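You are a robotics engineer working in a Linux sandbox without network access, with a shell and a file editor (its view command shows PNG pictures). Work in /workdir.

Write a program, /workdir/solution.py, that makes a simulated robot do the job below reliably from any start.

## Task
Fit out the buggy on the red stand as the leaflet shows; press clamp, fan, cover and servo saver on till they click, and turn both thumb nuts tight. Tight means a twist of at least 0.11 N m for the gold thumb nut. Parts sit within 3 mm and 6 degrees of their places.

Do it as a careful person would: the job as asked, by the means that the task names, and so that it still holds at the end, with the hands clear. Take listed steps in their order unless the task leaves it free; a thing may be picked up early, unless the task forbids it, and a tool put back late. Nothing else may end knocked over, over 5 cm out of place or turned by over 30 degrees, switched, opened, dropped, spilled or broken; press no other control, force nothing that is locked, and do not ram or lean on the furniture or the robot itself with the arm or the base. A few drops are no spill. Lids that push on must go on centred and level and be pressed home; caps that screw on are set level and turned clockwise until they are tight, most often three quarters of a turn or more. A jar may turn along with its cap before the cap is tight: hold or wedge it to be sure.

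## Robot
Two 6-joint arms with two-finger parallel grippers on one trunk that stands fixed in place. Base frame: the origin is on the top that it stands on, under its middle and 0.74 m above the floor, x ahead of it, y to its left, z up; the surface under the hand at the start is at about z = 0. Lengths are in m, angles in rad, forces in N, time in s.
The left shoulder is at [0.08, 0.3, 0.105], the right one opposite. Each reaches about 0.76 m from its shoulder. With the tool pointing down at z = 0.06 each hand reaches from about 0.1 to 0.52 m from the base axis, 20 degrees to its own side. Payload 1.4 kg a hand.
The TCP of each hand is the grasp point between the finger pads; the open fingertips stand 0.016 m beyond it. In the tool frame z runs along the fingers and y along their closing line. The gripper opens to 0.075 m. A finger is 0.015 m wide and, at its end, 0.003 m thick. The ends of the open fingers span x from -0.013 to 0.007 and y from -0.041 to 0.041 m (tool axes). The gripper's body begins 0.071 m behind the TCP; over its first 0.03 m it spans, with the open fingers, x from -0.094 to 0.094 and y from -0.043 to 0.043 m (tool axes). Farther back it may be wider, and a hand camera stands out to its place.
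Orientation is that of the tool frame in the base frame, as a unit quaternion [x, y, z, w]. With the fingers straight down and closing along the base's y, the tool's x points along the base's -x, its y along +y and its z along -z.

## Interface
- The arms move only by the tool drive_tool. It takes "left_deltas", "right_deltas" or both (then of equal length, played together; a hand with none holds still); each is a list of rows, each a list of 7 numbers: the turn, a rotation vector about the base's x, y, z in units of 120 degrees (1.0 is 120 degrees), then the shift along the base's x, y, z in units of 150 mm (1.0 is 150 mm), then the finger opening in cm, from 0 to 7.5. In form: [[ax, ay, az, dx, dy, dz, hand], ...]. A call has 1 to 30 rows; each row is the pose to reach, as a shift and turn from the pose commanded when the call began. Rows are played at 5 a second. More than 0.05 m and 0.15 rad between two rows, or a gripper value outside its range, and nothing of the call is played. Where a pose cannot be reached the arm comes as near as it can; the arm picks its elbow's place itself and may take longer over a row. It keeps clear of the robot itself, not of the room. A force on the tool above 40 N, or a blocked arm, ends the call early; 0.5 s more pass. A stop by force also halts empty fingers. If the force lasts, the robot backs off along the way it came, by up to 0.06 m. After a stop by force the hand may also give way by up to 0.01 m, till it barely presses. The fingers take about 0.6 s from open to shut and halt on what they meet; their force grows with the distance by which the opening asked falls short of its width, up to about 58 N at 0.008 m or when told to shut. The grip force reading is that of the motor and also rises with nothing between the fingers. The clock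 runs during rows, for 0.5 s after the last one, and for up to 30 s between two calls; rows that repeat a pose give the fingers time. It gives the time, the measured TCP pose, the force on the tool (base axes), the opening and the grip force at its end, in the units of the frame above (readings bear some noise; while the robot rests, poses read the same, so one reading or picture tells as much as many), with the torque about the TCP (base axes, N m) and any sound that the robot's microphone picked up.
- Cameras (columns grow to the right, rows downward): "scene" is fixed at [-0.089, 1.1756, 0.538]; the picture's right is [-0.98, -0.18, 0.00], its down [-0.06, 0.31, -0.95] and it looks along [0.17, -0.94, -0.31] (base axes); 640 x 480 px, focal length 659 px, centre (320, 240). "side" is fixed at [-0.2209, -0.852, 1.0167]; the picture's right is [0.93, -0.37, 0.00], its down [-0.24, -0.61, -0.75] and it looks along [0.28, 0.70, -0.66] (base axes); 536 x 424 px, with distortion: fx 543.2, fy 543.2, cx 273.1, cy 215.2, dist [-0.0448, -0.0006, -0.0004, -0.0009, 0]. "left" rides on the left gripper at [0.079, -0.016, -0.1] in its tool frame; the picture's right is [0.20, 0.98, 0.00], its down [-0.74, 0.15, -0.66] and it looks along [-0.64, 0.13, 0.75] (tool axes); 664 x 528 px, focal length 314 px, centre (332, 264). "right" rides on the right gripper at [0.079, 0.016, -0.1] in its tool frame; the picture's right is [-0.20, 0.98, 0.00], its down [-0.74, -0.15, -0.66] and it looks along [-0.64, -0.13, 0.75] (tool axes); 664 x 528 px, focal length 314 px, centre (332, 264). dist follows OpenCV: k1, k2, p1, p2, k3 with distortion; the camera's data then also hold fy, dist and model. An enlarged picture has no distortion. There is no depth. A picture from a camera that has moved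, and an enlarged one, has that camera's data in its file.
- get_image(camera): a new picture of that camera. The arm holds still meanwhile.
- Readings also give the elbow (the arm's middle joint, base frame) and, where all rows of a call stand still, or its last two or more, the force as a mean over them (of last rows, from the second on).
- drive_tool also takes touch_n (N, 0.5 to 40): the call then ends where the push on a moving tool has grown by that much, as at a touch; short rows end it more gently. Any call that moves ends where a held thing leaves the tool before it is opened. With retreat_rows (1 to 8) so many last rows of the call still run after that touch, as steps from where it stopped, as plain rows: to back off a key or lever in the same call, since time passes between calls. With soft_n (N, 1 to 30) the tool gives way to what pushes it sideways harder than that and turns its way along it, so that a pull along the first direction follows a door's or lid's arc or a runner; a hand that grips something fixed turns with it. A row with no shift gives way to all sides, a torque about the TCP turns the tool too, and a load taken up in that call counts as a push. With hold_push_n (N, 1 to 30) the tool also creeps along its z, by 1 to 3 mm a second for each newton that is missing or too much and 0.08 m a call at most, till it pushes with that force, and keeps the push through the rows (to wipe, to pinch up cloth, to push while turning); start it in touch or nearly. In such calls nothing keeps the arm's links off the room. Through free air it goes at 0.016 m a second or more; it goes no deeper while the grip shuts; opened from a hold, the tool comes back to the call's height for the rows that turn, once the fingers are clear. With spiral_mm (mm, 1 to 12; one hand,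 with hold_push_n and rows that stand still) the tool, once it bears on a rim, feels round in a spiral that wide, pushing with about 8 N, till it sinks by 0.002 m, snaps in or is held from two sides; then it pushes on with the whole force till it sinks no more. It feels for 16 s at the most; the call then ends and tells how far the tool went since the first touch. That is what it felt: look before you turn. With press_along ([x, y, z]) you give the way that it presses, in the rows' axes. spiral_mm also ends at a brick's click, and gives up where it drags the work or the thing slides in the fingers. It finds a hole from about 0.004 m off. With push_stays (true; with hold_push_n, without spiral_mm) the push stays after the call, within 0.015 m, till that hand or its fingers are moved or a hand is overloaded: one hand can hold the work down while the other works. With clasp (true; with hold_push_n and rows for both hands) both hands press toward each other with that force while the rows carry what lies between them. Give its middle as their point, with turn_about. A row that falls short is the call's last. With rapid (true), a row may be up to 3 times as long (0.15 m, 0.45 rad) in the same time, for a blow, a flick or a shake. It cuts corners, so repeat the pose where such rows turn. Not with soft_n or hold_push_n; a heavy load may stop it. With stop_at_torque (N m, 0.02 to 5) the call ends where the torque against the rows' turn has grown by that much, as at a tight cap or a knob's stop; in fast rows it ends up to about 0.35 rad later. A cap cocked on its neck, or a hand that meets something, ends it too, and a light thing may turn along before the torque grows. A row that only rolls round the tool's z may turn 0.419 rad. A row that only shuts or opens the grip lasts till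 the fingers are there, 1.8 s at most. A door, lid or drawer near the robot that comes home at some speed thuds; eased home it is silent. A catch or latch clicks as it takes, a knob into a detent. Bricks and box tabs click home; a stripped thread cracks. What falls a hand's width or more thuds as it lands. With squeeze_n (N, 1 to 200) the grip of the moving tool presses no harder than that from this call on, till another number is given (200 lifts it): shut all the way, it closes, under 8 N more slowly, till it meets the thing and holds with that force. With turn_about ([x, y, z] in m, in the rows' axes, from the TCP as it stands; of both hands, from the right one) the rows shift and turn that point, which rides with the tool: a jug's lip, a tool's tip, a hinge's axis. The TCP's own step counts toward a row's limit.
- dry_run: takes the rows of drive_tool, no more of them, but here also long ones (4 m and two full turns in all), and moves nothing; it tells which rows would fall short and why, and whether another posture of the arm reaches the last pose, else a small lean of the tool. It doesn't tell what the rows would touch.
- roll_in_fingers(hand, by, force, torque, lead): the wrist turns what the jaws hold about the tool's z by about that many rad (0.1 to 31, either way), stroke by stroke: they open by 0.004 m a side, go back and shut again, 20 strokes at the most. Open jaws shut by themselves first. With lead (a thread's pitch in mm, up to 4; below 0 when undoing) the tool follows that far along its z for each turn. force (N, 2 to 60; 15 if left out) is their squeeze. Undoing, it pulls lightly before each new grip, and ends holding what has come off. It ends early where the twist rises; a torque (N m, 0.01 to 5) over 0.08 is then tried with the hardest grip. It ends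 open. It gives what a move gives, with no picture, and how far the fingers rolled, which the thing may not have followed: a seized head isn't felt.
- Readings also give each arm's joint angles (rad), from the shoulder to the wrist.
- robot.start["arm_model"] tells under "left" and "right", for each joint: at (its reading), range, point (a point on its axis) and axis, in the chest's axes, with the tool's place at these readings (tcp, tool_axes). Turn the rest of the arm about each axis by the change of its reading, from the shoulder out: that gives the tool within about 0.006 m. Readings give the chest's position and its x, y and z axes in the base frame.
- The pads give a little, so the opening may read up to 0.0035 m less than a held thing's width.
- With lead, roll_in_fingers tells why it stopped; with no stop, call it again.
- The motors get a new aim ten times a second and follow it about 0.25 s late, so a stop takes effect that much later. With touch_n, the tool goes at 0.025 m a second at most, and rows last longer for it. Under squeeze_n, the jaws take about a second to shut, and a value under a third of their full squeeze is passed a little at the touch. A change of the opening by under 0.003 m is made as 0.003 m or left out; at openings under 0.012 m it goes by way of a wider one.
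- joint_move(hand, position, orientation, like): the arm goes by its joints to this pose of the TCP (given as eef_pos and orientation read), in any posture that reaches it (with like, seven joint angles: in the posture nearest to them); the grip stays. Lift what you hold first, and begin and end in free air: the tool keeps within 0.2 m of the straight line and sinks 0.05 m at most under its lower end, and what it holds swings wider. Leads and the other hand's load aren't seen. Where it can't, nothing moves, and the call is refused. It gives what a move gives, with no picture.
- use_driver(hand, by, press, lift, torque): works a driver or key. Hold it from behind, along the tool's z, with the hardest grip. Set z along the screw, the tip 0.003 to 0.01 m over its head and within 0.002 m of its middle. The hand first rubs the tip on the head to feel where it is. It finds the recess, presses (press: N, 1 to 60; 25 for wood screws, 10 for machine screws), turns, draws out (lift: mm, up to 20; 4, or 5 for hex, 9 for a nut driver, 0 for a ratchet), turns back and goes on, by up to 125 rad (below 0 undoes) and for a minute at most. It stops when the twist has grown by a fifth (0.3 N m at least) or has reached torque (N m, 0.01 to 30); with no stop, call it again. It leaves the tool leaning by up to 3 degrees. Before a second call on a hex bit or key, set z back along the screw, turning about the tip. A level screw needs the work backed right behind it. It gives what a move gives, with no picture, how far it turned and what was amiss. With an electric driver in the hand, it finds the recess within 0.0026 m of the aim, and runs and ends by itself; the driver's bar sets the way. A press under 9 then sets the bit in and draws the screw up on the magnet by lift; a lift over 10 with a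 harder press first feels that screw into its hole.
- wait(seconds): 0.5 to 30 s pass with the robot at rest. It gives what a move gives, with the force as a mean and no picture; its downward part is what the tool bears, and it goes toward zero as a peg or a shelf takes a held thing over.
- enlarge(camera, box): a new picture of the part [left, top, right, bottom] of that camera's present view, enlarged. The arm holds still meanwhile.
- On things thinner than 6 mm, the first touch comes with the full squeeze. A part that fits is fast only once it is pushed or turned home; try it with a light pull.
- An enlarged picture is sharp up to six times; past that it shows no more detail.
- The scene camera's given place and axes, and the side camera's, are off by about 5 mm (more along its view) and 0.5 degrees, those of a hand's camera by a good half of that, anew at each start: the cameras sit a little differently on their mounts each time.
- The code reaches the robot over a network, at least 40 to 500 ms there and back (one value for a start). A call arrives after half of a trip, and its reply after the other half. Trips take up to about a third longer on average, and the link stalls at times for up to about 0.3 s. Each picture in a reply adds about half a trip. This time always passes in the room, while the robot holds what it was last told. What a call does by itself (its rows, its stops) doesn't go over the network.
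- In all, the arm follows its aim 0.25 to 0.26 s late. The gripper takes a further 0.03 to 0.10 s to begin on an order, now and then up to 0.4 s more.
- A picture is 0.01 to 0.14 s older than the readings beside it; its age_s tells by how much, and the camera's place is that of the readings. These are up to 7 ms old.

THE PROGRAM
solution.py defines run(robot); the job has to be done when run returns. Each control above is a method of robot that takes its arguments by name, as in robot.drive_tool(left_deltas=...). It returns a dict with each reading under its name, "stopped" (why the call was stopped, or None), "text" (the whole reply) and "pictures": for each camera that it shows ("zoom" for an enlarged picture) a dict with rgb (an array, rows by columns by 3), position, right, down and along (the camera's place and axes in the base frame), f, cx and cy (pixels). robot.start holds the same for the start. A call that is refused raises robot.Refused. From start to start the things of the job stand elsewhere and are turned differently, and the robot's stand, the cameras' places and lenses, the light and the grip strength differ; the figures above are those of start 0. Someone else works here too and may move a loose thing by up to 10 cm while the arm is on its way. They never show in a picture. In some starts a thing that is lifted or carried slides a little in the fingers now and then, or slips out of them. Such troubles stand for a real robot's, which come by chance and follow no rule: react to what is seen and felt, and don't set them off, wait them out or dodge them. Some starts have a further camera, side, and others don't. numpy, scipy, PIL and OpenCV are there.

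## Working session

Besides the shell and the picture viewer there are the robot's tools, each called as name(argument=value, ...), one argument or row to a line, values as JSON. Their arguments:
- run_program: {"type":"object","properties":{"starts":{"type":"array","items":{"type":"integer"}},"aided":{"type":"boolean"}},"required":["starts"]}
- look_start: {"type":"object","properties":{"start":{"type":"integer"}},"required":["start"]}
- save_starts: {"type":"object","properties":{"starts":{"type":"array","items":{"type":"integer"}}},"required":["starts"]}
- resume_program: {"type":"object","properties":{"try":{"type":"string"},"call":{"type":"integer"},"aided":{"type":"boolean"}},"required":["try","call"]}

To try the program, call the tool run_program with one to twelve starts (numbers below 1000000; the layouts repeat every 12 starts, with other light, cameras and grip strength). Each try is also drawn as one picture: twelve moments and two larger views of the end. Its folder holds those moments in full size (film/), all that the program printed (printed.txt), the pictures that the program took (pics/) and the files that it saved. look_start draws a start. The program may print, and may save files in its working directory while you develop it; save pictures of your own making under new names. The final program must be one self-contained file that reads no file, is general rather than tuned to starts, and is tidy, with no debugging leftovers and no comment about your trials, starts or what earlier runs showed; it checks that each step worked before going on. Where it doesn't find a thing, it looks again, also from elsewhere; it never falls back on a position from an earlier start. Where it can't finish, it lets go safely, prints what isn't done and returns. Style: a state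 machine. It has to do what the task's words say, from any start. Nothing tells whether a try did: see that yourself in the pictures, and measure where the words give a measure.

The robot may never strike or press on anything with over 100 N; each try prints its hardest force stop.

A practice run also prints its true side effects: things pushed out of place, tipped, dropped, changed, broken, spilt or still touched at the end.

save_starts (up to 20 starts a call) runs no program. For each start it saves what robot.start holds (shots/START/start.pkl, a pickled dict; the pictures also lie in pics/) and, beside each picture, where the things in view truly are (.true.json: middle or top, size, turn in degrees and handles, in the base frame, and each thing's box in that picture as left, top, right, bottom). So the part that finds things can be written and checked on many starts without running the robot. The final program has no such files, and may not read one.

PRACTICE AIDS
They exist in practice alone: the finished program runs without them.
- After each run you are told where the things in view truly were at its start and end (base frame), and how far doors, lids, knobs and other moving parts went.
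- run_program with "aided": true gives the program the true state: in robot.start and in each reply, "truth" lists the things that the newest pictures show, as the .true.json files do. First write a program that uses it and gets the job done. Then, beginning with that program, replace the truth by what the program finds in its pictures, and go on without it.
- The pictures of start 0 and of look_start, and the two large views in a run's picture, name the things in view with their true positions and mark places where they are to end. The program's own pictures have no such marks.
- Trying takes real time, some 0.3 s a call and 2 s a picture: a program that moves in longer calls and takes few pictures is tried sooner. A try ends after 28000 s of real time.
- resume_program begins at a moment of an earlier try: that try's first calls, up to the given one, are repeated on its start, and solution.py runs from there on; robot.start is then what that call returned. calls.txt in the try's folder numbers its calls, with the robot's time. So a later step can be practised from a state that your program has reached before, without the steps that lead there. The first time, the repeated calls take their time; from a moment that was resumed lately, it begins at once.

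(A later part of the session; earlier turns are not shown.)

View /workdir/pics/a.png

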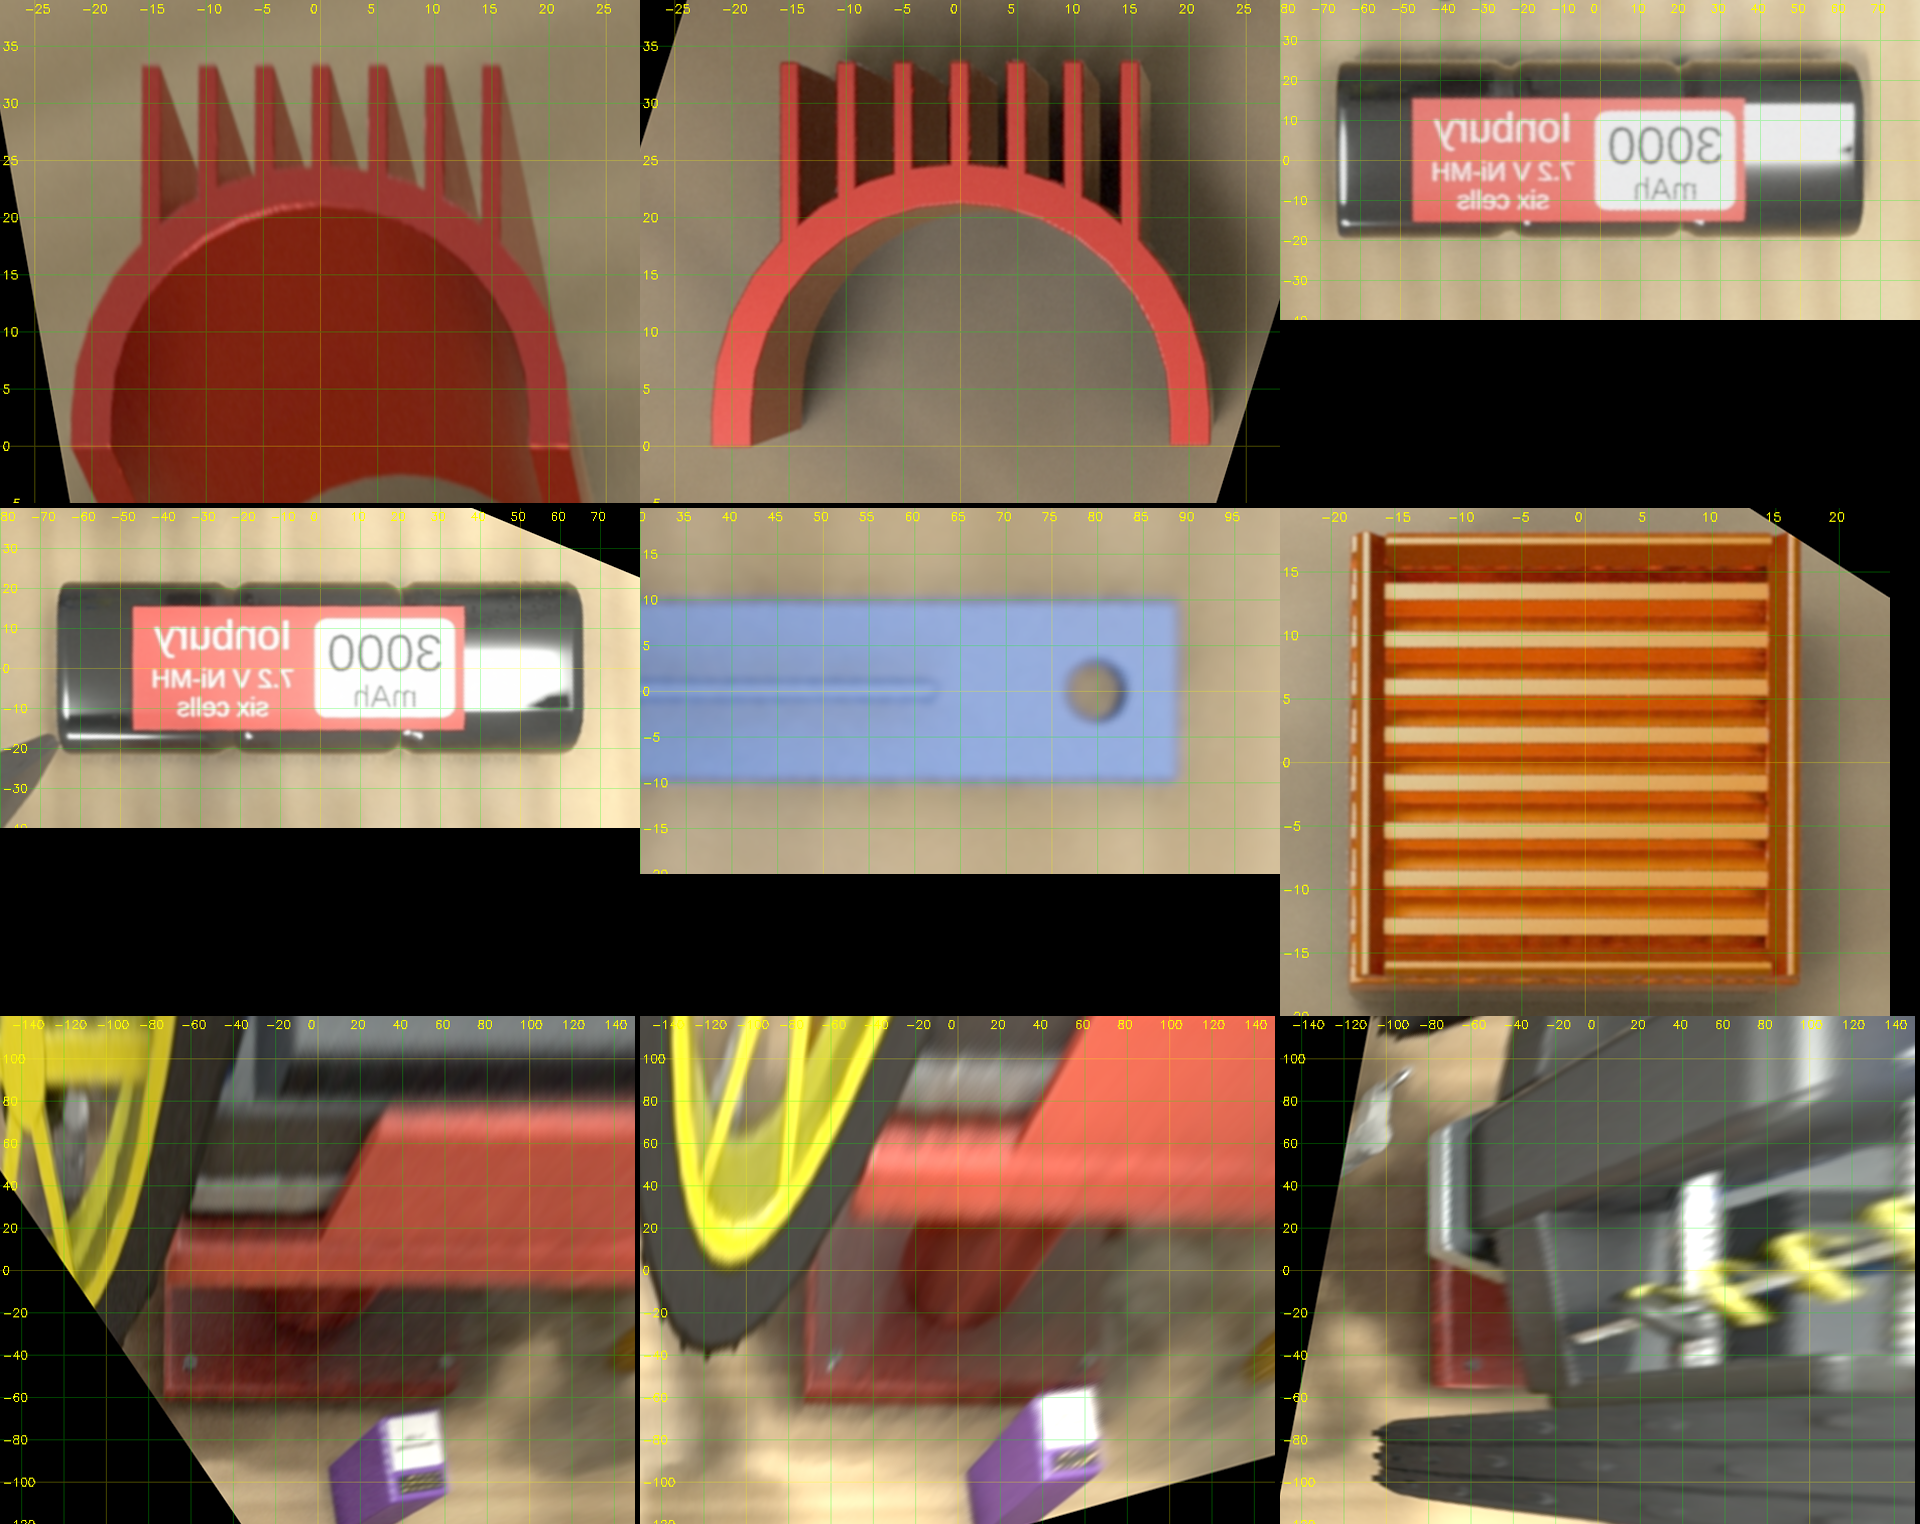

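```bash
cd /workdir; ls; wc -l src/*.py dev/*.py
```

```text
dev
pics
runs
shots
solution.py
src
start0
  170 src/s1_geometry.py
  166 src/s2_shapes.py
  101 src/s3_models.py
  177 src/s4_vision.py
  131 src/s5_planning.py
  229 src/s6_arm.py
   19 dev/b1.py
   21 dev/b2.py
   40 dev/b3.py
   12 dev/e1.py
   15 dev/e2.py
    8 dev/e3.py
   25 dev/e4.py
   26 dev/f1.py
   36 dev/h1.py
   12 dev/h2.py
   31 dev/layouts.py
   94 dev/lib0.py
   13 dev/mont.py
    8 dev/p0.py
   69 dev/p1.py
   13 dev/p2.py
   90 dev/t2.py
   27 dev/tools.py
   61 dev/x.py
 1594 total
```

```bash
cd /workdir; cat src/s1_geometry.py src/s2_shapes.py
```

```text
import functools
import itertools

import cv2
import numpy as np
from scipy import ndimage
from scipy.spatial import ConvexHull
from scipy.spatial.transform import Rotation

# ----------------------------------------------------------------------------------------------------------------------
# Poses (4 x 4 matrices; most functions also take stacks of them)
# ----------------------------------------------------------------------------------------------------------------------
MM = 0.001
DEG = np.pi / 180
X, Y, Z = np.eye(3)


def rot(axis, angle):
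    """Rotation about the x (0), y (1) or z (2) axis."""
    angle = np.asarray(angle, float)
    i, j = (axis + 1) % 3, (axis + 2) % 3
    r = np.zeros(angle.shape + (3, 3))
    r[..., axis, axis] = 1
    r[..., i, i] = r[..., j, j] = np.cos(angle)
    r[..., j, i] = np.sin(angle)
    r[..., i, j] = -r[..., j, i]
    return r


def pose(r=np.eye(3), p=(0, 0, 0)):
    r, p = np.asarray(r, float), np.asarray(p, float)
    m = np.zeros(np.broadcast_shapes(r.shape[:-2], p.shape[:-1]) + (4, 4))
    m[..., :3, :3], m[..., :3, 3], m[..., 3, 3] = r, p, 1
    return m


def flat(x, y, z=0.0, yaw=0.0):
    return pose(rot(2, yaw), np.stack(np.broadcast_arrays(x, y, z), -1))


def inv(m):
    r = np.swapaxes(m[..., :3, :3], -1, -2)
    return pose(r, -np.einsum('...ij,...j->...i', r, m[..., :3, 3]))


def apply(m, points):
    points = np.asarray(points, float)
    if m.ndim == 2:
        return points @ m[:3, :3].T + m[:3, 3]
    return points @ np.swapaxes(m[..., :3, :3], -1, -2) + (m[..., None, :3, 3] if points.ndim > 1 else m[..., :3, 3])


def turn(vector):
    return Rotation.from_rotvec(np.array(vector, float)).as_matrix()


def turn_of(r):
    return Rotation.from_matrix(r).as_rotvec()


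def nudge(step):
    """The pose of a small step: three shifts, then a rotation vector."""
    return pose(turn(step[3:]), step[:3])


def step_of(m):
    return np.concatenate([m[..., :3, 3], turn_of(m[..., :3, :3])], -1)


def shifted(m, shift):
    out = m.copy()
    out[..., :3, 3] += shift
    return out


def between(a, b, t):
    """Poses on the straight way from a (t = 0) to b (t = 1)."""
    t = np.asarray(t, float)[..., None]
    return pose(turn(t * turn_of(b[:3, :3] @ a[:3, :3].T)) @ a[:3, :3], a[:3, 3] + t * (b[:3, 3] - a[:3, 3]))


def apart(a, b):
    """Distance and angle between two poses."""
    step = step_of(inv(a) @ b)
    return norm(step[..., :3]), norm(step[..., 3:])


def norm(v):
    return np.linalg.norm(v, axis=-1)


def unit(v):
    v = np.asarray(v, float)
    return v / np.maximum(norm(v), 1e-12)[..., None]


def yaw_of(m):
    return np.arctan2(m[..., 1, 0], m[..., 0, 0])


def wrap(angle, period=2 * np.pi):
    return (angle + period / 2) % period - period / 2


def squared_up(r):
    u, _, v = np.linalg.svd(r)
    return u @ v


# ----------------------------------------------------------------------------------------------------------------------
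# Arm kinematics. Joints: base turn, shoulder, elbow, wrist pitch, wrist swing, wrist roll; the same signs on both arms.
# ----------------------------------------------------------------------------------------------------------------------
HANDS = ('left', 'right')
SIDE = {'left': 1, 'right': -1}
JOINT_AXES = (2, 1, 1, 1, 0, 2)
JOINT_OFFSETS = ((0, 0, 0), (0.02, 0, 0), (0, 0, 0.264), (-0.06, 0, 0.245), (0, 0, 0.074), (0, 0, 0))
TCP_OFFSET = np.array([0.044, 0, 0.1663])
LOWER = np.array([-2.58, -1.536, 0.035, -1.536, -1.536, -2.059])
UPPER = np.array([2.58, 2.059, 3.054, 1.536, 1.536, 2.059])
DOWN = np.diag([-1.0, 1.0, -1.0])


def arm_base(hand):
    return np.array([0.06, 0.3 * SIDE[hand], 0.105])


def link_frames(hand, q):
    """The frames behind the six joints, then that of the tool."""
    q = np.asarray(q, float)
    frames = [pose(p=arm_base(hand))]
    for i, (axis, offset) in enumerate(zip(JOINT_AXES, JOINT_OFFSETS)):
        frames.append(frames[-1] @ pose(rot(axis, q[..., i]), offset))
    return frames[1:] + [frames[-1] @ pose(p=TCP_OFFSET)]


def forward(hand, q):
    return link_frames(hand, q)[-1]


def jacobian(hand, q):
    frames = link_frames(hand, q)
    axes = np.stack([f[..., :3, a] for f, a in zip(frames, JOINT_AXES)], -2)
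    levers = np.stack([frames[-1][..., :3, 3] - f[..., :3, 3] for f in frames[:6]], -2)
    return np.swapaxes(np.concatenate([np.cross(axes, levers), axes], -1), -1, -2)


def inverse(hand, tool):
    """Joint angles (elbow up) for a tool pose, and how far they keep from the ends of their ranges (< 0: out of reach)."""
    r = tool[..., :3, :3]
    wrist = tool[..., :3, 3] - r @ TCP_OFFSET - arm_base(hand)
    yaw = np.arctan2(wrist[..., 1], wrist[..., 0])
    local = rot(2, -yaw) @ r
    swing = -np.arcsin(np.clip(local[..., 1, 2], -1, 1))
    pitch = np.arctan2(local[..., 0, 2], local[..., 2, 2]) % (2 * np.pi)
    roll = np.arctan2(local[..., 1, 0], local[..., 1, 1])
    out = np.hypot(wrist[..., 0], wrist[..., 1]) - 0.02 - 0.074 * np.sin(pitch)
    up = wrist[..., 2] - 0.074 * np.cos(pitch)
    upper, fore = 0.264, np.hypot(0.245, 0.06)
    cosine = (out ** 2 + up ** 2 - upper ** 2 - fore ** 2) / (2 * upper * fore)
    bend = np.arccos(np.clip(cosine, -1, 1))
    shoulder = np.arctan2(out, up) - np.arctan2(fore * np.sin(bend), upper + fore * np.cos(bend))
    elbow = bend + np.arctan2(0.06, 0.245)
    q = np.stack([yaw, shoulder, elbow, pitch - shoulder - elbow, swing, roll], -1)
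    return q, np.minimum(np.minimum(q - LOWER, UPPER - q).min(-1), 2 * (0.97 - cosine))


def camera_mount(hand):
    s = SIDE[hand]
    axes = np.array([[0.203 * s, 0.9792, 0], [-0.7385, 0.1531 * s, -0.6566], [-0.643, 0.1333 * s, 0.7542]])
    return pose(squared_up(axes.T), (0.0787, -0.0165 * s, -0.1001))
from s1_geometry import *  # DEV

# ----------------------------------------------------------------------------------------------------------------------
# Shapes: unions of coloured convex solids, given in mm
# ----------------------------------------------------------------------------------------------------------------------
COLOURS = {
    'wood': (120, 95, 62), 'plate': (118, 126, 130), 'black': (24, 24, 25), 'hand': (42, 42, 42),
    'blue': (25, 72, 150), 'stand': (150, 52, 42), 'red': (120, 18, 14), 'orange': (165, 68, 14),
    'purple': (66, 30, 104), 'gold': (150, 108, 26), 'yellow': (130, 122, 14), 'white': (190, 190, 186),
    'silver': (120, 120, 118), 'clear': (140, 135, 125), 'band': (120, 30, 12), 'label': (170, 60, 55), 'any': (0, 0, 0),
}
COLOUR_NAMES = list(COLOURS)
FIELD_REACH = 0.08


def prism(colour, outline, axis, low, high):
    """A convex outline drawn out along an axis; the outline's coordinates are the other two, in their order."""
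    outline = np.array(outline, float)
    return colour, np.vstack([np.insert(outline, axis, end, axis=1) for end in (low, high)])


def block(colour, x, y, z):
    """A box; each side is given by its two ends, or by its length where it is centred."""
    x, y, z = [(-s / 2, s / 2) if np.isscalar(s) else s for s in (x, y, z)]
    return prism(colour, [(x[0], y[0]), (x[1], y[0]), (x[1], y[1]), (x[0], y[1])], 2, *z)


def rounded(colour, x, y, z, radius):
    """A box with rounded edges."""
    corners = block(colour, x, y, z)[1]
    outward = np.sign(corners - corners.mean(0))
    ways = unit(list(itertools.product((0, 1), repeat=3))[1:])
    return colour, np.vstack([corners + outward * radius * (way - 1) for way in ways])


def disc(colour, axis, diameter, low, high, at=(0, 0), sides=32):
    a = np.arange(sides) * 2 * np.pi / sides
    return prism(colour, np.c_[np.cos(a), np.sin(a)] * diameter / 2 + at, axis, low, high)


def rod(colour, start, end, diameter):
    along = unit(np.subtract(end, start))
    u = unit(np.cross(along, (0.3, 0.9, 0.2)))
    a = np.arange(14)[:, None] * np.pi / 7
    ring = (np.cos(a) * u + np.sin(a) * np.cross(along, u)) * diameter / 2
    return colour, np.vstack([ring + start, ring + end])


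def tray(colour, x, y, size_x, size_y, z, wall):
    """Four walls round a free rectangle of the given size."""
    a, b = size_x / 2, size_y / 2
    return ([block(colour, (x + s * a, x + s * (a + wall)), (y - b - wall, y + b + wall), z) for s in (-1, 1)]
            + [block(colour, (x - a, x + a), (y + s * b, y + s * (b + wall)), z) for s in (-1, 1)])


def mirrored(solids, axis=0):
    flip = np.where(np.arange(3) == axis, -1, 1)
    return solids + [(colour, corners * flip) for colour, corners in solids]


class Shape:
    """Solids with their planes and edges. Those in `rough` hide and obstruct, but their edges are not looked for."""

    def __init__(self, solids, rough=()):
        self.exact = len(solids)
        solids = list(solids) + list(rough)
        self.colour = np.array([COLOUR_NAMES.index(colour) for colour, _ in solids])
        self.solids = [np.array(corners, float) * MM for _, corners in solids]
        self.corners = np.vstack(self.solids)
        self.centres = np.array([(c.min(0) + c.max(0)) / 2 for c in self.solids])
        self.radii = np.array([norm(c - m).max() for c, m in zip(self.solids, self.centres)])
        self.low, self.high = self.corners.min(0), self.corners.max(0)
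        self.middle, self.radius = (self.low + self.high) / 2, norm(self.high - self.low) / 2
        planes, edges, normals, first = [], [], [], 0
        for index, corners in enumerate(self.solids):
            hull = ConvexHull(corners)
            planes.append(hull.equations[np.unique(hull.equations.round(5) + 0.0, axis=0, return_index=True)[1]])
            for face, neighbours in enumerate(hull.neighbors if index < self.exact else ()):
                for k, other in enumerate(neighbours):
                    pair = hull.equations[[face, other], :3]
                    if other > face and pair[0] @ pair[1] < 0.99999:
                        edges.append(np.delete(hull.simplices[face], k) + first)
                        normals.append(pair)
            first += len(corners)
        most = max(len(p) for p in planes)
        self.planes = np.array([p[np.arange(most) % len(p)] for p in planes])
        self.edges, self.normals = np.array(edges, int).reshape(-1, 2), np.array(normals).reshape(-1, 2, 3)
        self.sharp = (self.normals[:, 0] * self.normals[:, 1]).sum(1) < 0.8

    def cast(self, eye, rays):
        """For unit rays from a point: the distance to the first solid (inf for none), its index and its normal."""
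        offsets = self.centres - eye
        along = rays @ offsets.T
        ray, solid = np.nonzero(((offsets ** 2).sum(1) - along ** 2 < self.radii ** 2) & (along > -self.radii))
        distance, index, normal = np.full(len(rays), np.inf), np.zeros(len(rays), int), np.zeros((len(rays), 3))
        if len(ray):
            height = (self.planes[..., :3] @ eye + self.planes[..., 3])[solid]
            slope = np.einsum('ijk,ik->ij', self.planes[solid, :, :3], rays[ray])
            slope[np.abs(slope) < 1e-12] = 1e-12
            reach = -height / slope
            entries = np.where(slope < 0, reach, -np.inf)
            entry = entries.max(1)
            hits = np.nonzero((entry < np.where(slope > 0, reach, np.inf).min(1)) & (entry > 0))[0]
            hits = hits[np.argsort(-entry[hits])]
            distance[ray[hits]], index[ray[hits]] = entry[hits], solid[hits]
            normal[ray[hits]] = self.planes[solid[hits], entries[hits].argmax(1), :3]
        return distance, index, normal

    def field(self):
        """Distances to the shape on a grid: its origin, its step and the values."""
        step = max(1.5 * MM, self.radius / 100)
        origin = self.low - FIELD_REACH
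        axes = [np.arange(a, b + FIELD_REACH + step, step, dtype=np.float32) for a, b in zip(origin, self.high)]
        values = np.full([len(a) for a in axes], FIELD_REACH, np.float32)
        for corners, planes in zip(self.solids, self.planes):
            low, high = corners.min(0), corners.max(0)
            part = tuple(slice(*np.searchsorted(a, (u - FIELD_REACH, v + FIELD_REACH))) for a, u, v in zip(axes, low, high))
            grid = np.ix_(*[a[s] for a, s in zip(axes, part)])
            box = np.sqrt(sum(np.float32(np.maximum(np.maximum(u - g, g - v), 0)) ** 2 for g, u, v in zip(grid, low, high)))
            distance = np.where(box > 0, box, np.float32(-1))
            for a, b, c, d in np.float32(np.unique(planes, axis=0)):
                np.maximum(distance, a * grid[0] + b * grid[1] + (c * grid[2] + d), out=distance)
            np.minimum(values[part], distance, out=values[part])
        return origin, step, values

    def distance(self, points):
        """Distance of points in the shape's frame from it, up to FIELD_REACH; below zero inside."""
        origin, step, values = self.field
        return ndimage.map_coordinates(values, ((points - origin) / step).T, order=1, cval=FIELD_REACH)

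    def surface(self, spacing):
        """Points all over the outside, with their normals and colours."""
        found = []
        for corners, colour in zip(self.solids, self.colour):
            hull = ConvexHull(corners)
            for (a, b, c), plane in zip(corners[hull.simplices], hull.equations):
                n = int(max(norm(b - a), norm(c - a), norm(c - b)) / spacing * 1.5) + 1
                u, v = np.array([(i, j) for i in range(n + 1) for j in range(n + 1 - i)]).T[..., None] / n
                points = a + u * (b - a) + v * (c - a)
                found.append(np.c_[points, np.tile(np.r_[plane[:3], colour], (len(points), 1))])
        found = np.vstack(found)
        probes = found[:, :3] + 0.1 * MM * found[:, 3:6]
        for planes in self.planes:
            outside = (probes @ planes[:, :3].T + planes[:, 3]).max(1) > 0
            found, probes = found[outside], probes[outside]
        cells = np.c_[np.floor(found[:, :3] / spacing), np.rint(found[:, 3:6] * 0.8), found[:, 6]]
        order = np.argsort(norm(found[:, :3] / spacing - cells[:, :3] - 0.5))
        found = found[order[np.unique(cells[order], axis=0, return_index=True)[1]]]
        return found[:, :3], found[:, 3:6], found[:, 6].astype(int)


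def cast(things, rays):
    """Casts rays from the camera at (shape, pose in the camera) pairs: distance, colour, normal and thing of each hit."""
    distance, normal = np.full(len(rays), np.inf), np.zeros((len(rays), 3))
    colour, thing = np.full(len(rays), COLOUR_NAMES.index('wood')), np.full(len(rays), -1)
    for k, (shape, where) in enumerate(things):
        middle = apply(where, shape.middle)
        near = np.nonzero(middle @ middle - (rays @ middle) ** 2 < shape.radius ** 2)[0]
        if len(near):
            d, index, n = shape.cast(inv(where)[:3, 3], rays[near] @ where[:3, :3])
            nearer = d < distance[near]
            hit = near[nearer]
            distance[hit], colour[hit], thing[hit] = d[nearer], shape.colour[index[nearer]], k
            normal[hit] = n[nearer] @ where[:3, :3].T
    return distance, colour, normal, thing
```

```bash
cd /workdir; cat src/s3_models.py src/s4_vision.py
```

```text
from s2_shapes import *  # DEV

# ----------------------------------------------------------------------------------------------------------------------
# The buggy on its stand and what stands round it, in the buggy's frame: the origin lies on the table midway between the
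# axles, y points to the nose and z up
# ----------------------------------------------------------------------------------------------------------------------
DECK = 43.0


def buggy_shape():
    deck = [
        *tray('black', -36, 0, 48.2, 136.2, (DECK, 50), 2), *tray('black', 32, -17, 35.2, 35.2, (DECK, 47.5), 2),
        *tray('black', 32, 31, 37.2, 25.2, (DECK, 47.5), 2), *tray('black', 32, 76, 41.2, 21.2, (DECK, 51.6), 2),
        block('blue', (6.2, 53.6), (-85.8, -50.2), (DECK, 44.5)), block('blue', (-0.9, 0.7), (-79.7, -56.3), (DECK, 53.5)),
        block('black', (63.5, 65.8), (-43.5, 87.6), (DECK, 48)), block('black', (-65.9, -63.5), 175.2, (DECK, 48)),
    ]
    for s in (-1, 1):
        deck += [
            disc('blue', 2, 8.2, DECK, 66.5, (-36, 80 * s), 16), disc('white', 2, 5, 66.5, 78, (-36, 80 * s), 16),
            block('blue', (16.3, 43.8), (-68 + 18.6 * s, -68 + 21.8 * s), (DECK, 59.4)),
            block('blue', (55.6, 58.2), (-68 + 8.4 * s, -68 + 20.6 * s), (DECK, 69.4)),
            block('blue', (32 + 22.8 * s, 32 + 27.7 * s), (70.3, 81.7), (DECK, 67.6)),
        ]
    body = [
        prism('plate', [(a * x, b * y) for x, y in ((65.8, 89.7), (40, 98)) for a in (-1, 1) for b in (-1, 1)], 2, 40, DECK),
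        *mirrored([prism('plate', [(a * x, y) for x, y in ((40, 98), (32.2, 118), (20, 149.6)) for a in (-1, 1)], 2, 40, DECK)], 1),
        block('stand', 139.6, 175, (32, 40)), *mirrored([block('stand', (66, 71), 90, (40, 48.1))]),
        block('black', 41, (113.8, 149), (DECK, 70.2)), block('black', 43.4, (-113.4, -147), (DECK, 76)),
        block('black', 24.8, (-113.4, -95), (DECK, 78.7)), block('black', 71, (147, 167.4), (40.5, 50.5)),
        disc('white', 0, 55.3, 66, 70.3, (-101, 62.5)),
    ]
    side = [disc('black', 0, 70.4, 74.4, 99, (y, 62)) for y in (-130, 130)] + [disc('black', 2, 6, DECK, 61.6, (22, 104), 12)]
    side += [prism('blue', [(0, z), (16.7, z), (37.9, 106.2), (35.3, 111.6), (0, 101.1)], 1, y, y + 3)
             for y, z in ((131.7, 70.2), (-125.4, 76))]
    side += mirrored([prism('black', [(20, 113.2), (20, 146.8), (64.5, 140), (64.5, 120)], 2, DECK, 47.5),
                      block('black', (64.5, 74), (123.8, 136.2), (DECK, 72.5))], 1)
    rods = [rod('any', (36, y, 106), (55, y, 50), 17) for y in (141, -134)] + [rod('any', (22, 104, 55), (72, 118, 55), 3)]
    rods += [rod('any', (20, y, z), (72, y, z), 4) for y in (130, -130) for z in (58, 70)]
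    rods = mirrored(rods) + [rod('any', (13, -101, 63), (66, -101, 63), 4), rod('any', (-22, 104, 55), (22, 104, 55), 4)]
    return Shape(deck + body + mirrored(side), rods)


BUGGY = buggy_shape()
FURNITURE = Shape([], [
    ('any', np.array([(230, 228, 0), (253, -218, 0), (350, 225, 282), (373, -218, 282), (440, 230, 0), (440, -218, 0)])),
    prism('any', [(225, 0), (350, 300), (440, 0)], 1, -950, -490),
    block('any', (440, 460), (-950, 600), (0, 600)),
    block('any', (143, 269), (-466, -340), (0, 77)),
    block('any', (-108, 96), (-480, -340), (0, 32)),
])
TABLE = (-0.38, 0.33)

# ----------------------------------------------------------------------------------------------------------------------
# The robot's own shape
# ----------------------------------------------------------------------------------------------------------------------
MAST = Shape([], [disc('any', 2, 104, 0, 40), disc('any', 2, 76, 40, 75), rod('any', (0, 0, 50), (-172, 0, 555), 44)])
ARM_FOOT = Shape([], [block('any', 74, 202, (0, 4)), disc('any', 2, 76, 0, 70)])
FINGERTIP = 0.016
FINGER_SECTIONS = ((16, -5, 6, 0, 3.1), (-10.6, -29.9, 6.3, 1.3, 7.7), (-53.4, -64.8, 6.8, 3.3, 25.2), (-60, -90, 6.9, 3.6, 25.2))


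def finger_solids(gap):
    """One finger in the tool's frame; each section gives z, the span in x and the span outward from the closing plane."""
    rings = [[(x, gap / 2 + y, z) for x in (back, front) for y in (inner, outer)]
             for z, back, front, inner, outer in FINGER_SECTIONS]
    return [('hand', np.array(a + b)) for a, b in zip(rings, rings[1:])]


@functools.lru_cache(maxsize=40)
def hand_shape(gap):
    """The gripper as its camera sees it, with the fingers `gap` mm apart."""
    body = [block('any', (-94, 9), gap + 50, (-71, -60.1)), block('any', (-94, 9), 90, (-95, -71))]
    return Shape(mirrored(finger_solids(gap), 1), body)


def beads(start, end, radius):
    """Spheres (x, y, z, radius) along a line, from mm to m."""
    count = int(norm(np.subtract(end, start)) / radius) + 2
    return np.c_[np.linspace(start, end, count), np.full(count, radius)] * MM


def finger_points():
    finger = Shape(finger_solids(0) + [block('hand', (-94, 9), (0, 25), (-71, -60))])
    fine, coarse = finger.surface(3 * MM)[0], finger.surface(9 * MM)[0]
    points = np.vstack([fine[fine[:, 2] > -0.004], coarse[coarse[:, 2] <= -0.004], finger.corners])
    return points[np.unique(np.rint(points / (2 * MM)), axis=0, return_index=True)[1]]


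FINGER_POINTS = finger_points()
LINK_SPHERES = (
    (1, beads((0, 0, 40), (0, 0, 264), 38)),
    (2, np.vstack([beads((0, 0, 0), (-55, 0, 30), 46), beads((-60, 0, 60), (-60, 0, 245), 37)])),
    (3, np.vstack([beads((0, 0, 0), (0, 0, 74), 42), beads((-40, 0, 74), (-62, 0, 74), 42)])),
    (5, beads((0, 0, 20), (0, 0, 62), 32)),
)


def palm_spheres(hand):
    rows = [beads((-82, y, -84), (-3, y, -84), 15) for y in (-32, -11, 11, 32)]
    y = -16 * SIDE[hand]
    return np.vstack(rows + [beads((-15, y, -124), (66, y, -116), 11), beads((82, y, -106), (86, y, -108), 19)])
from s2_shapes import *  # DEV

# ----------------------------------------------------------------------------------------------------------------------
# Pictures, and the fitting of shapes to the edges in them
# ----------------------------------------------------------------------------------------------------------------------
def features(rgb):
    """Log brightness and two hue values that change little with shade."""
    rgb = np.asarray(rgb, np.float32)
    level = rgb.mean(-1) + 16
    r, g, b = rgb[..., 0], rgb[..., 1], rgb[..., 2]
    return np.stack([np.log(level), (r - g) / level, ((r + g) / 2 - b) / level], -1)


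COLOUR_FEATURES = features(list(COLOURS.values()))


class View:
    """One picture with its lens."""

    def __init__(self, picture, gain=(1, 1, 1)):
        self.rgb = cv2.GaussianBlur(np.asarray(picture['rgb'], np.float32), (0, 0), 0.8) * np.float32(gain)
        self.features = features(self.rgb)
        self.f, self.centre = picture['f'], np.array([picture['cx'], picture['cy']]) - 0.5
        self.size = np.array(self.rgb.shape[1::-1])

    def project(self, points):
        return points[..., :2] / np.maximum(points[..., 2:], 1e-3) * self.f + self.centre

    def rays(self, pixels):
        return unit(np.concatenate([(pixels - self.centre) / self.f, np.ones_like(pixels[..., :1])], -1))

    def inside(self, pixels, margin=0):
        return np.all((pixels >= margin) & (pixels <= self.size - 1 - margin), -1)

    def sample(self, pixels, image=None):
        grid = np.float32(pixels).reshape(len(pixels), -1, 2)
        image = self.features if image is None else image
        values = cv2.remap(image, grid, None, cv2.INTER_LINEAR, borderMode=cv2.BORDER_REPLICATE)
        return values.reshape(pixels.shape[:-1] + image.shape[2:])


class Outline:
    """Points on the visible edges of a shape, with the change of colour that is expected across each."""

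    def __init__(self, view, shape, where, others=(), count=500):
        self.view = view
        ends = shape.corners[shape.edges]
        facing = np.einsum('ijk,ik->ij', shape.normals, inv(where)[:3, 3] - ends[:, 0]) > 0
        seen = apply(where, ends)
        used = (facing[:, 0] != facing[:, 1]) | (facing.all(1) & shape.sharp)
        corners = view.project(seen)
        used &= (seen[..., 2].max(1) > 0.02) & (corners.max(1) > 0).all(1) & (corners.min(1) < view.size).all(1)
        used = np.nonzero(used)[0]
        length = norm(seen[used, 1] - seen[used, 0]) * view.f / np.maximum(seen[used, :, 2].mean(1), 0.05)
        total = np.r_[0, np.cumsum(length)]
        spacing = max(2.5, min(total[-1] / (2.5 * count), 9.0))
        marks = np.arange(spacing / 2, total[-1], spacing)
        k = np.searchsorted(total, marks, 'right') - 1
        edge, t = used[k], ((marks - total[k]) / length[k])[:, None]
        points = seen[edge, 0] * (1 - t) + seen[edge, 1] * t
        pixels = view.project(points)
        keep = (points[:, 2] > 0.02) & view.inside(pixels, 4)
        edge, t, points, pixels = edge[keep], t[keep], points[keep], pixels[keep]
        along = unit(view.project(points + 1e-4 * unit(seen[edge, 1] - seen[edge, 0])) - pixels)
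        across = along[:, ::-1] * (-1, 1)
        rays = view.rays(np.vstack([pixels + s * across for s in (-0.3, 0.3, -2.5, 2.5)]))
        hits = cast([(shape, where), *others], rays)
        distance, colour, normal, thing = [h.reshape((4, len(pixels)) + h.shape[1:]) for h in hits]
        depth = norm(points)
        keep = (distance[:2].min(0) > depth - 0.0012) & (thing[:2] == 0).any(0)
        keep &= (colour != COLOUR_NAMES.index('any')).all(0) & (colour[0] == colour[2]) & (colour[1] == colour[3])
        self.contrast = COLOUR_FEATURES[colour[1]] - COLOUR_FEATURES[colour[0]]
        self.plain = colour[0] == colour[1]
        keep &= ~self.plain | ((normal[0] * normal[1]).sum(1) < 0.8) & (colour[0] != COLOUR_NAMES.index('black'))
        self.contrast, self.plain, self.colours = self.contrast[keep], self.plain[keep], colour[:2, keep].T
        self.edge, self.t = edge[keep], t[keep]
        self.points, self.pixels, self.across = apply(inv(where), points[keep]), pixels[keep], across[keep]
        self.spacing = spacing

    def strength(self, reach, step=1.0):
        """How well the picture shows each edge at each offset across it, from -reach to reach steps."""
        offsets = np.arange(-reach - 1, reach + 2)[:, None, None] * step
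        along = self.across[:, ::-1] * (1, -1)
        grid = np.swapaxes(self.pixels + offsets * self.across, 0, 1)
        profile = sum(self.view.sample(grid + s * step * along[:, None]) for s in (-1.2, 0, 1.2)) / 3
        change = profile[:, 2:] - profile[:, :-2]
        expected = self.contrast * (0.6, 1.5, 1.5)
        signed = np.einsum('ijk,ik->ij', change * (1, 1.5, 1.5), unit(expected))
        value = np.where(self.plain[:, None], 0.5 * np.abs(change[..., 0]), np.maximum(signed, 0))
        usual = np.where(self.plain, 0.1, np.clip(0.12 * norm(expected), 0.04, 0.15))[:, None]
        return value / (value + usual)

    def slopes(self, where):
        """How each point moves across its edge (px) with a small step of the shape in its own frame."""
        seen = apply(where, self.points)
        push = np.c_[self.across, -(self.across * seen[:, :2]).sum(1) / seen[:, 2]] * self.view.f / seen[:, 2:]
        push = push @ where[:3, :3]
        return np.c_[push, np.cross(self.points, push)]

    def offsets(self, where):
        return ((self.view.project(apply(where, self.points)) - self.pixels) * self.across).sum(1)


def peaks(strength, step=1.0):
    """Strength and exact offset of the local maxima along each row; zero strength elsewhere."""
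    before, here, after = strength[:, :-2], strength[:, 1:-1], strength[:, 2:]
    top = (here >= before) & (here > after) & (here > 0.25)
    fine = 0.5 * (before - after) / np.minimum(before - 2 * here + after, -1e-6)
    return here * top, (np.arange(here.shape[1]) - here.shape[1] // 2 + np.clip(fine, -0.5, 0.5)) * step


class Fit:
    """The pose of a shape in a camera that best explains the edges in some pictures, given a guess and its spread."""

    def __init__(self, views, shape, guess, spread, others=(), reaches=(10, 5, 3), start=None, count=500):
        prior = np.diag(1 / np.square(spread)) if np.ndim(spread) == 1 else np.linalg.inv(spread)
        self.where = guess if start is None else start
        self.information, self.score, self.points, self.matches = np.zeros((6, 6)), 0.0, 0, []
        finest = max(v.f for v in views)
        for reach in reaches:
            found = []
            for view in views:
                outline = Outline(view, shape, self.where, others, count)
                if len(outline.points):
                    span = max(3.0, reach * view.f / finest)
                    step = max(1.0, span / 14)
                    strength = outline.strength(int(span / step) + 2, step)
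                    found.append((outline, span, *peaks(strength, step)))
            if not found:
                self.score = 0.0
                return
            for narrow in (0.6, 0.4, 0.25, 0.2):
                self.refine(found, narrow, guess, prior)

    def refine(self, found, narrow, guess, prior):
        information, pull, self.matches, good, total = np.zeros((6, 6)), np.zeros(6), [], 0.0, 0.0
        for outline, span, strength, offset in found:
            width = max(0.8, narrow * span)
            miss = offset - outline.offsets(self.where)[:, None]
            value = strength ** 2 * np.exp(-0.5 * (miss / width) ** 2)
            best = value.argmax(1)[:, None]
            weight, miss = np.take_along_axis(value, best, 1)[:, 0], np.take_along_axis(miss, best, 1)[:, 0]
            slopes = outline.slopes(self.where)
            share = weight * min(1.0, outline.spacing / 12) / (1.2 * width) ** 2
            information += slopes.T @ (slopes * share[:, None])
            pull += slopes.T @ (share * miss)
            counts = np.where(outline.plain, 0.2, 1.0) * outline.spacing / outline.view.f
            good += (counts * np.minimum(1, weight / 0.25)).sum()
            total += counts.sum()
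            self.matches.append((outline, miss, weight))
        step = np.linalg.solve(information + prior, pull - prior @ step_of(inv(guess) @ self.where))
        self.where = self.where @ nudge(step)
        self.information, self.score = information, good / total
        self.points = sum(len(outline.points) for outline, *_ in found)


def best_shift(view, shape, where, others=(), reach=40):
    """Turns a camera's guess of a shape's pose by the shift of its outline that meets the most edges."""
    outline = Outline(view, shape, where, others, 300)
    use = ~outline.plain
    if use.sum() < 12:
        return where, 0.0
    step = max(1.0, reach / 24)
    n = int(reach / step)
    shifts = np.stack(np.meshgrid(*[np.arange(-n, n + 1) * step] * 2), -1).reshape(-1, 2)
    smooth = cv2.GaussianBlur(view.features, (0, 0), 0.7 * step)
    slope = np.dstack([cv2.Sobel(smooth, cv2.CV_32F, 1, 0), cv2.Sobel(smooth, cv2.CV_32F, 0, 1)]) * step / 4
    at = np.rint(outline.pixels[use, None] + shifts).astype(int)
    inside = view.inside(at)
    at = np.clip(at, 0, view.size - 1)
    expected = unit(outline.contrast[use] * (0.6, 1.5, 1.5)) * (1, 1.5, 1.5)
    pattern = np.float32(np.hstack([expected * outline.across[use, :1], expected * outline.across[use, 1:]]))
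    value = np.einsum('ijk,ik->ij', slope[at[..., 1], at[..., 0]], pattern)
    score = (value / (np.abs(value) + 0.12) * inside).mean(0)
    middle = outline.pixels[use].mean(0)
    a, b = view.rays(np.array([middle, middle + shifts[score.argmax()]]))
    return pose(turn(np.cross(a, b))) @ where, score.max()
```

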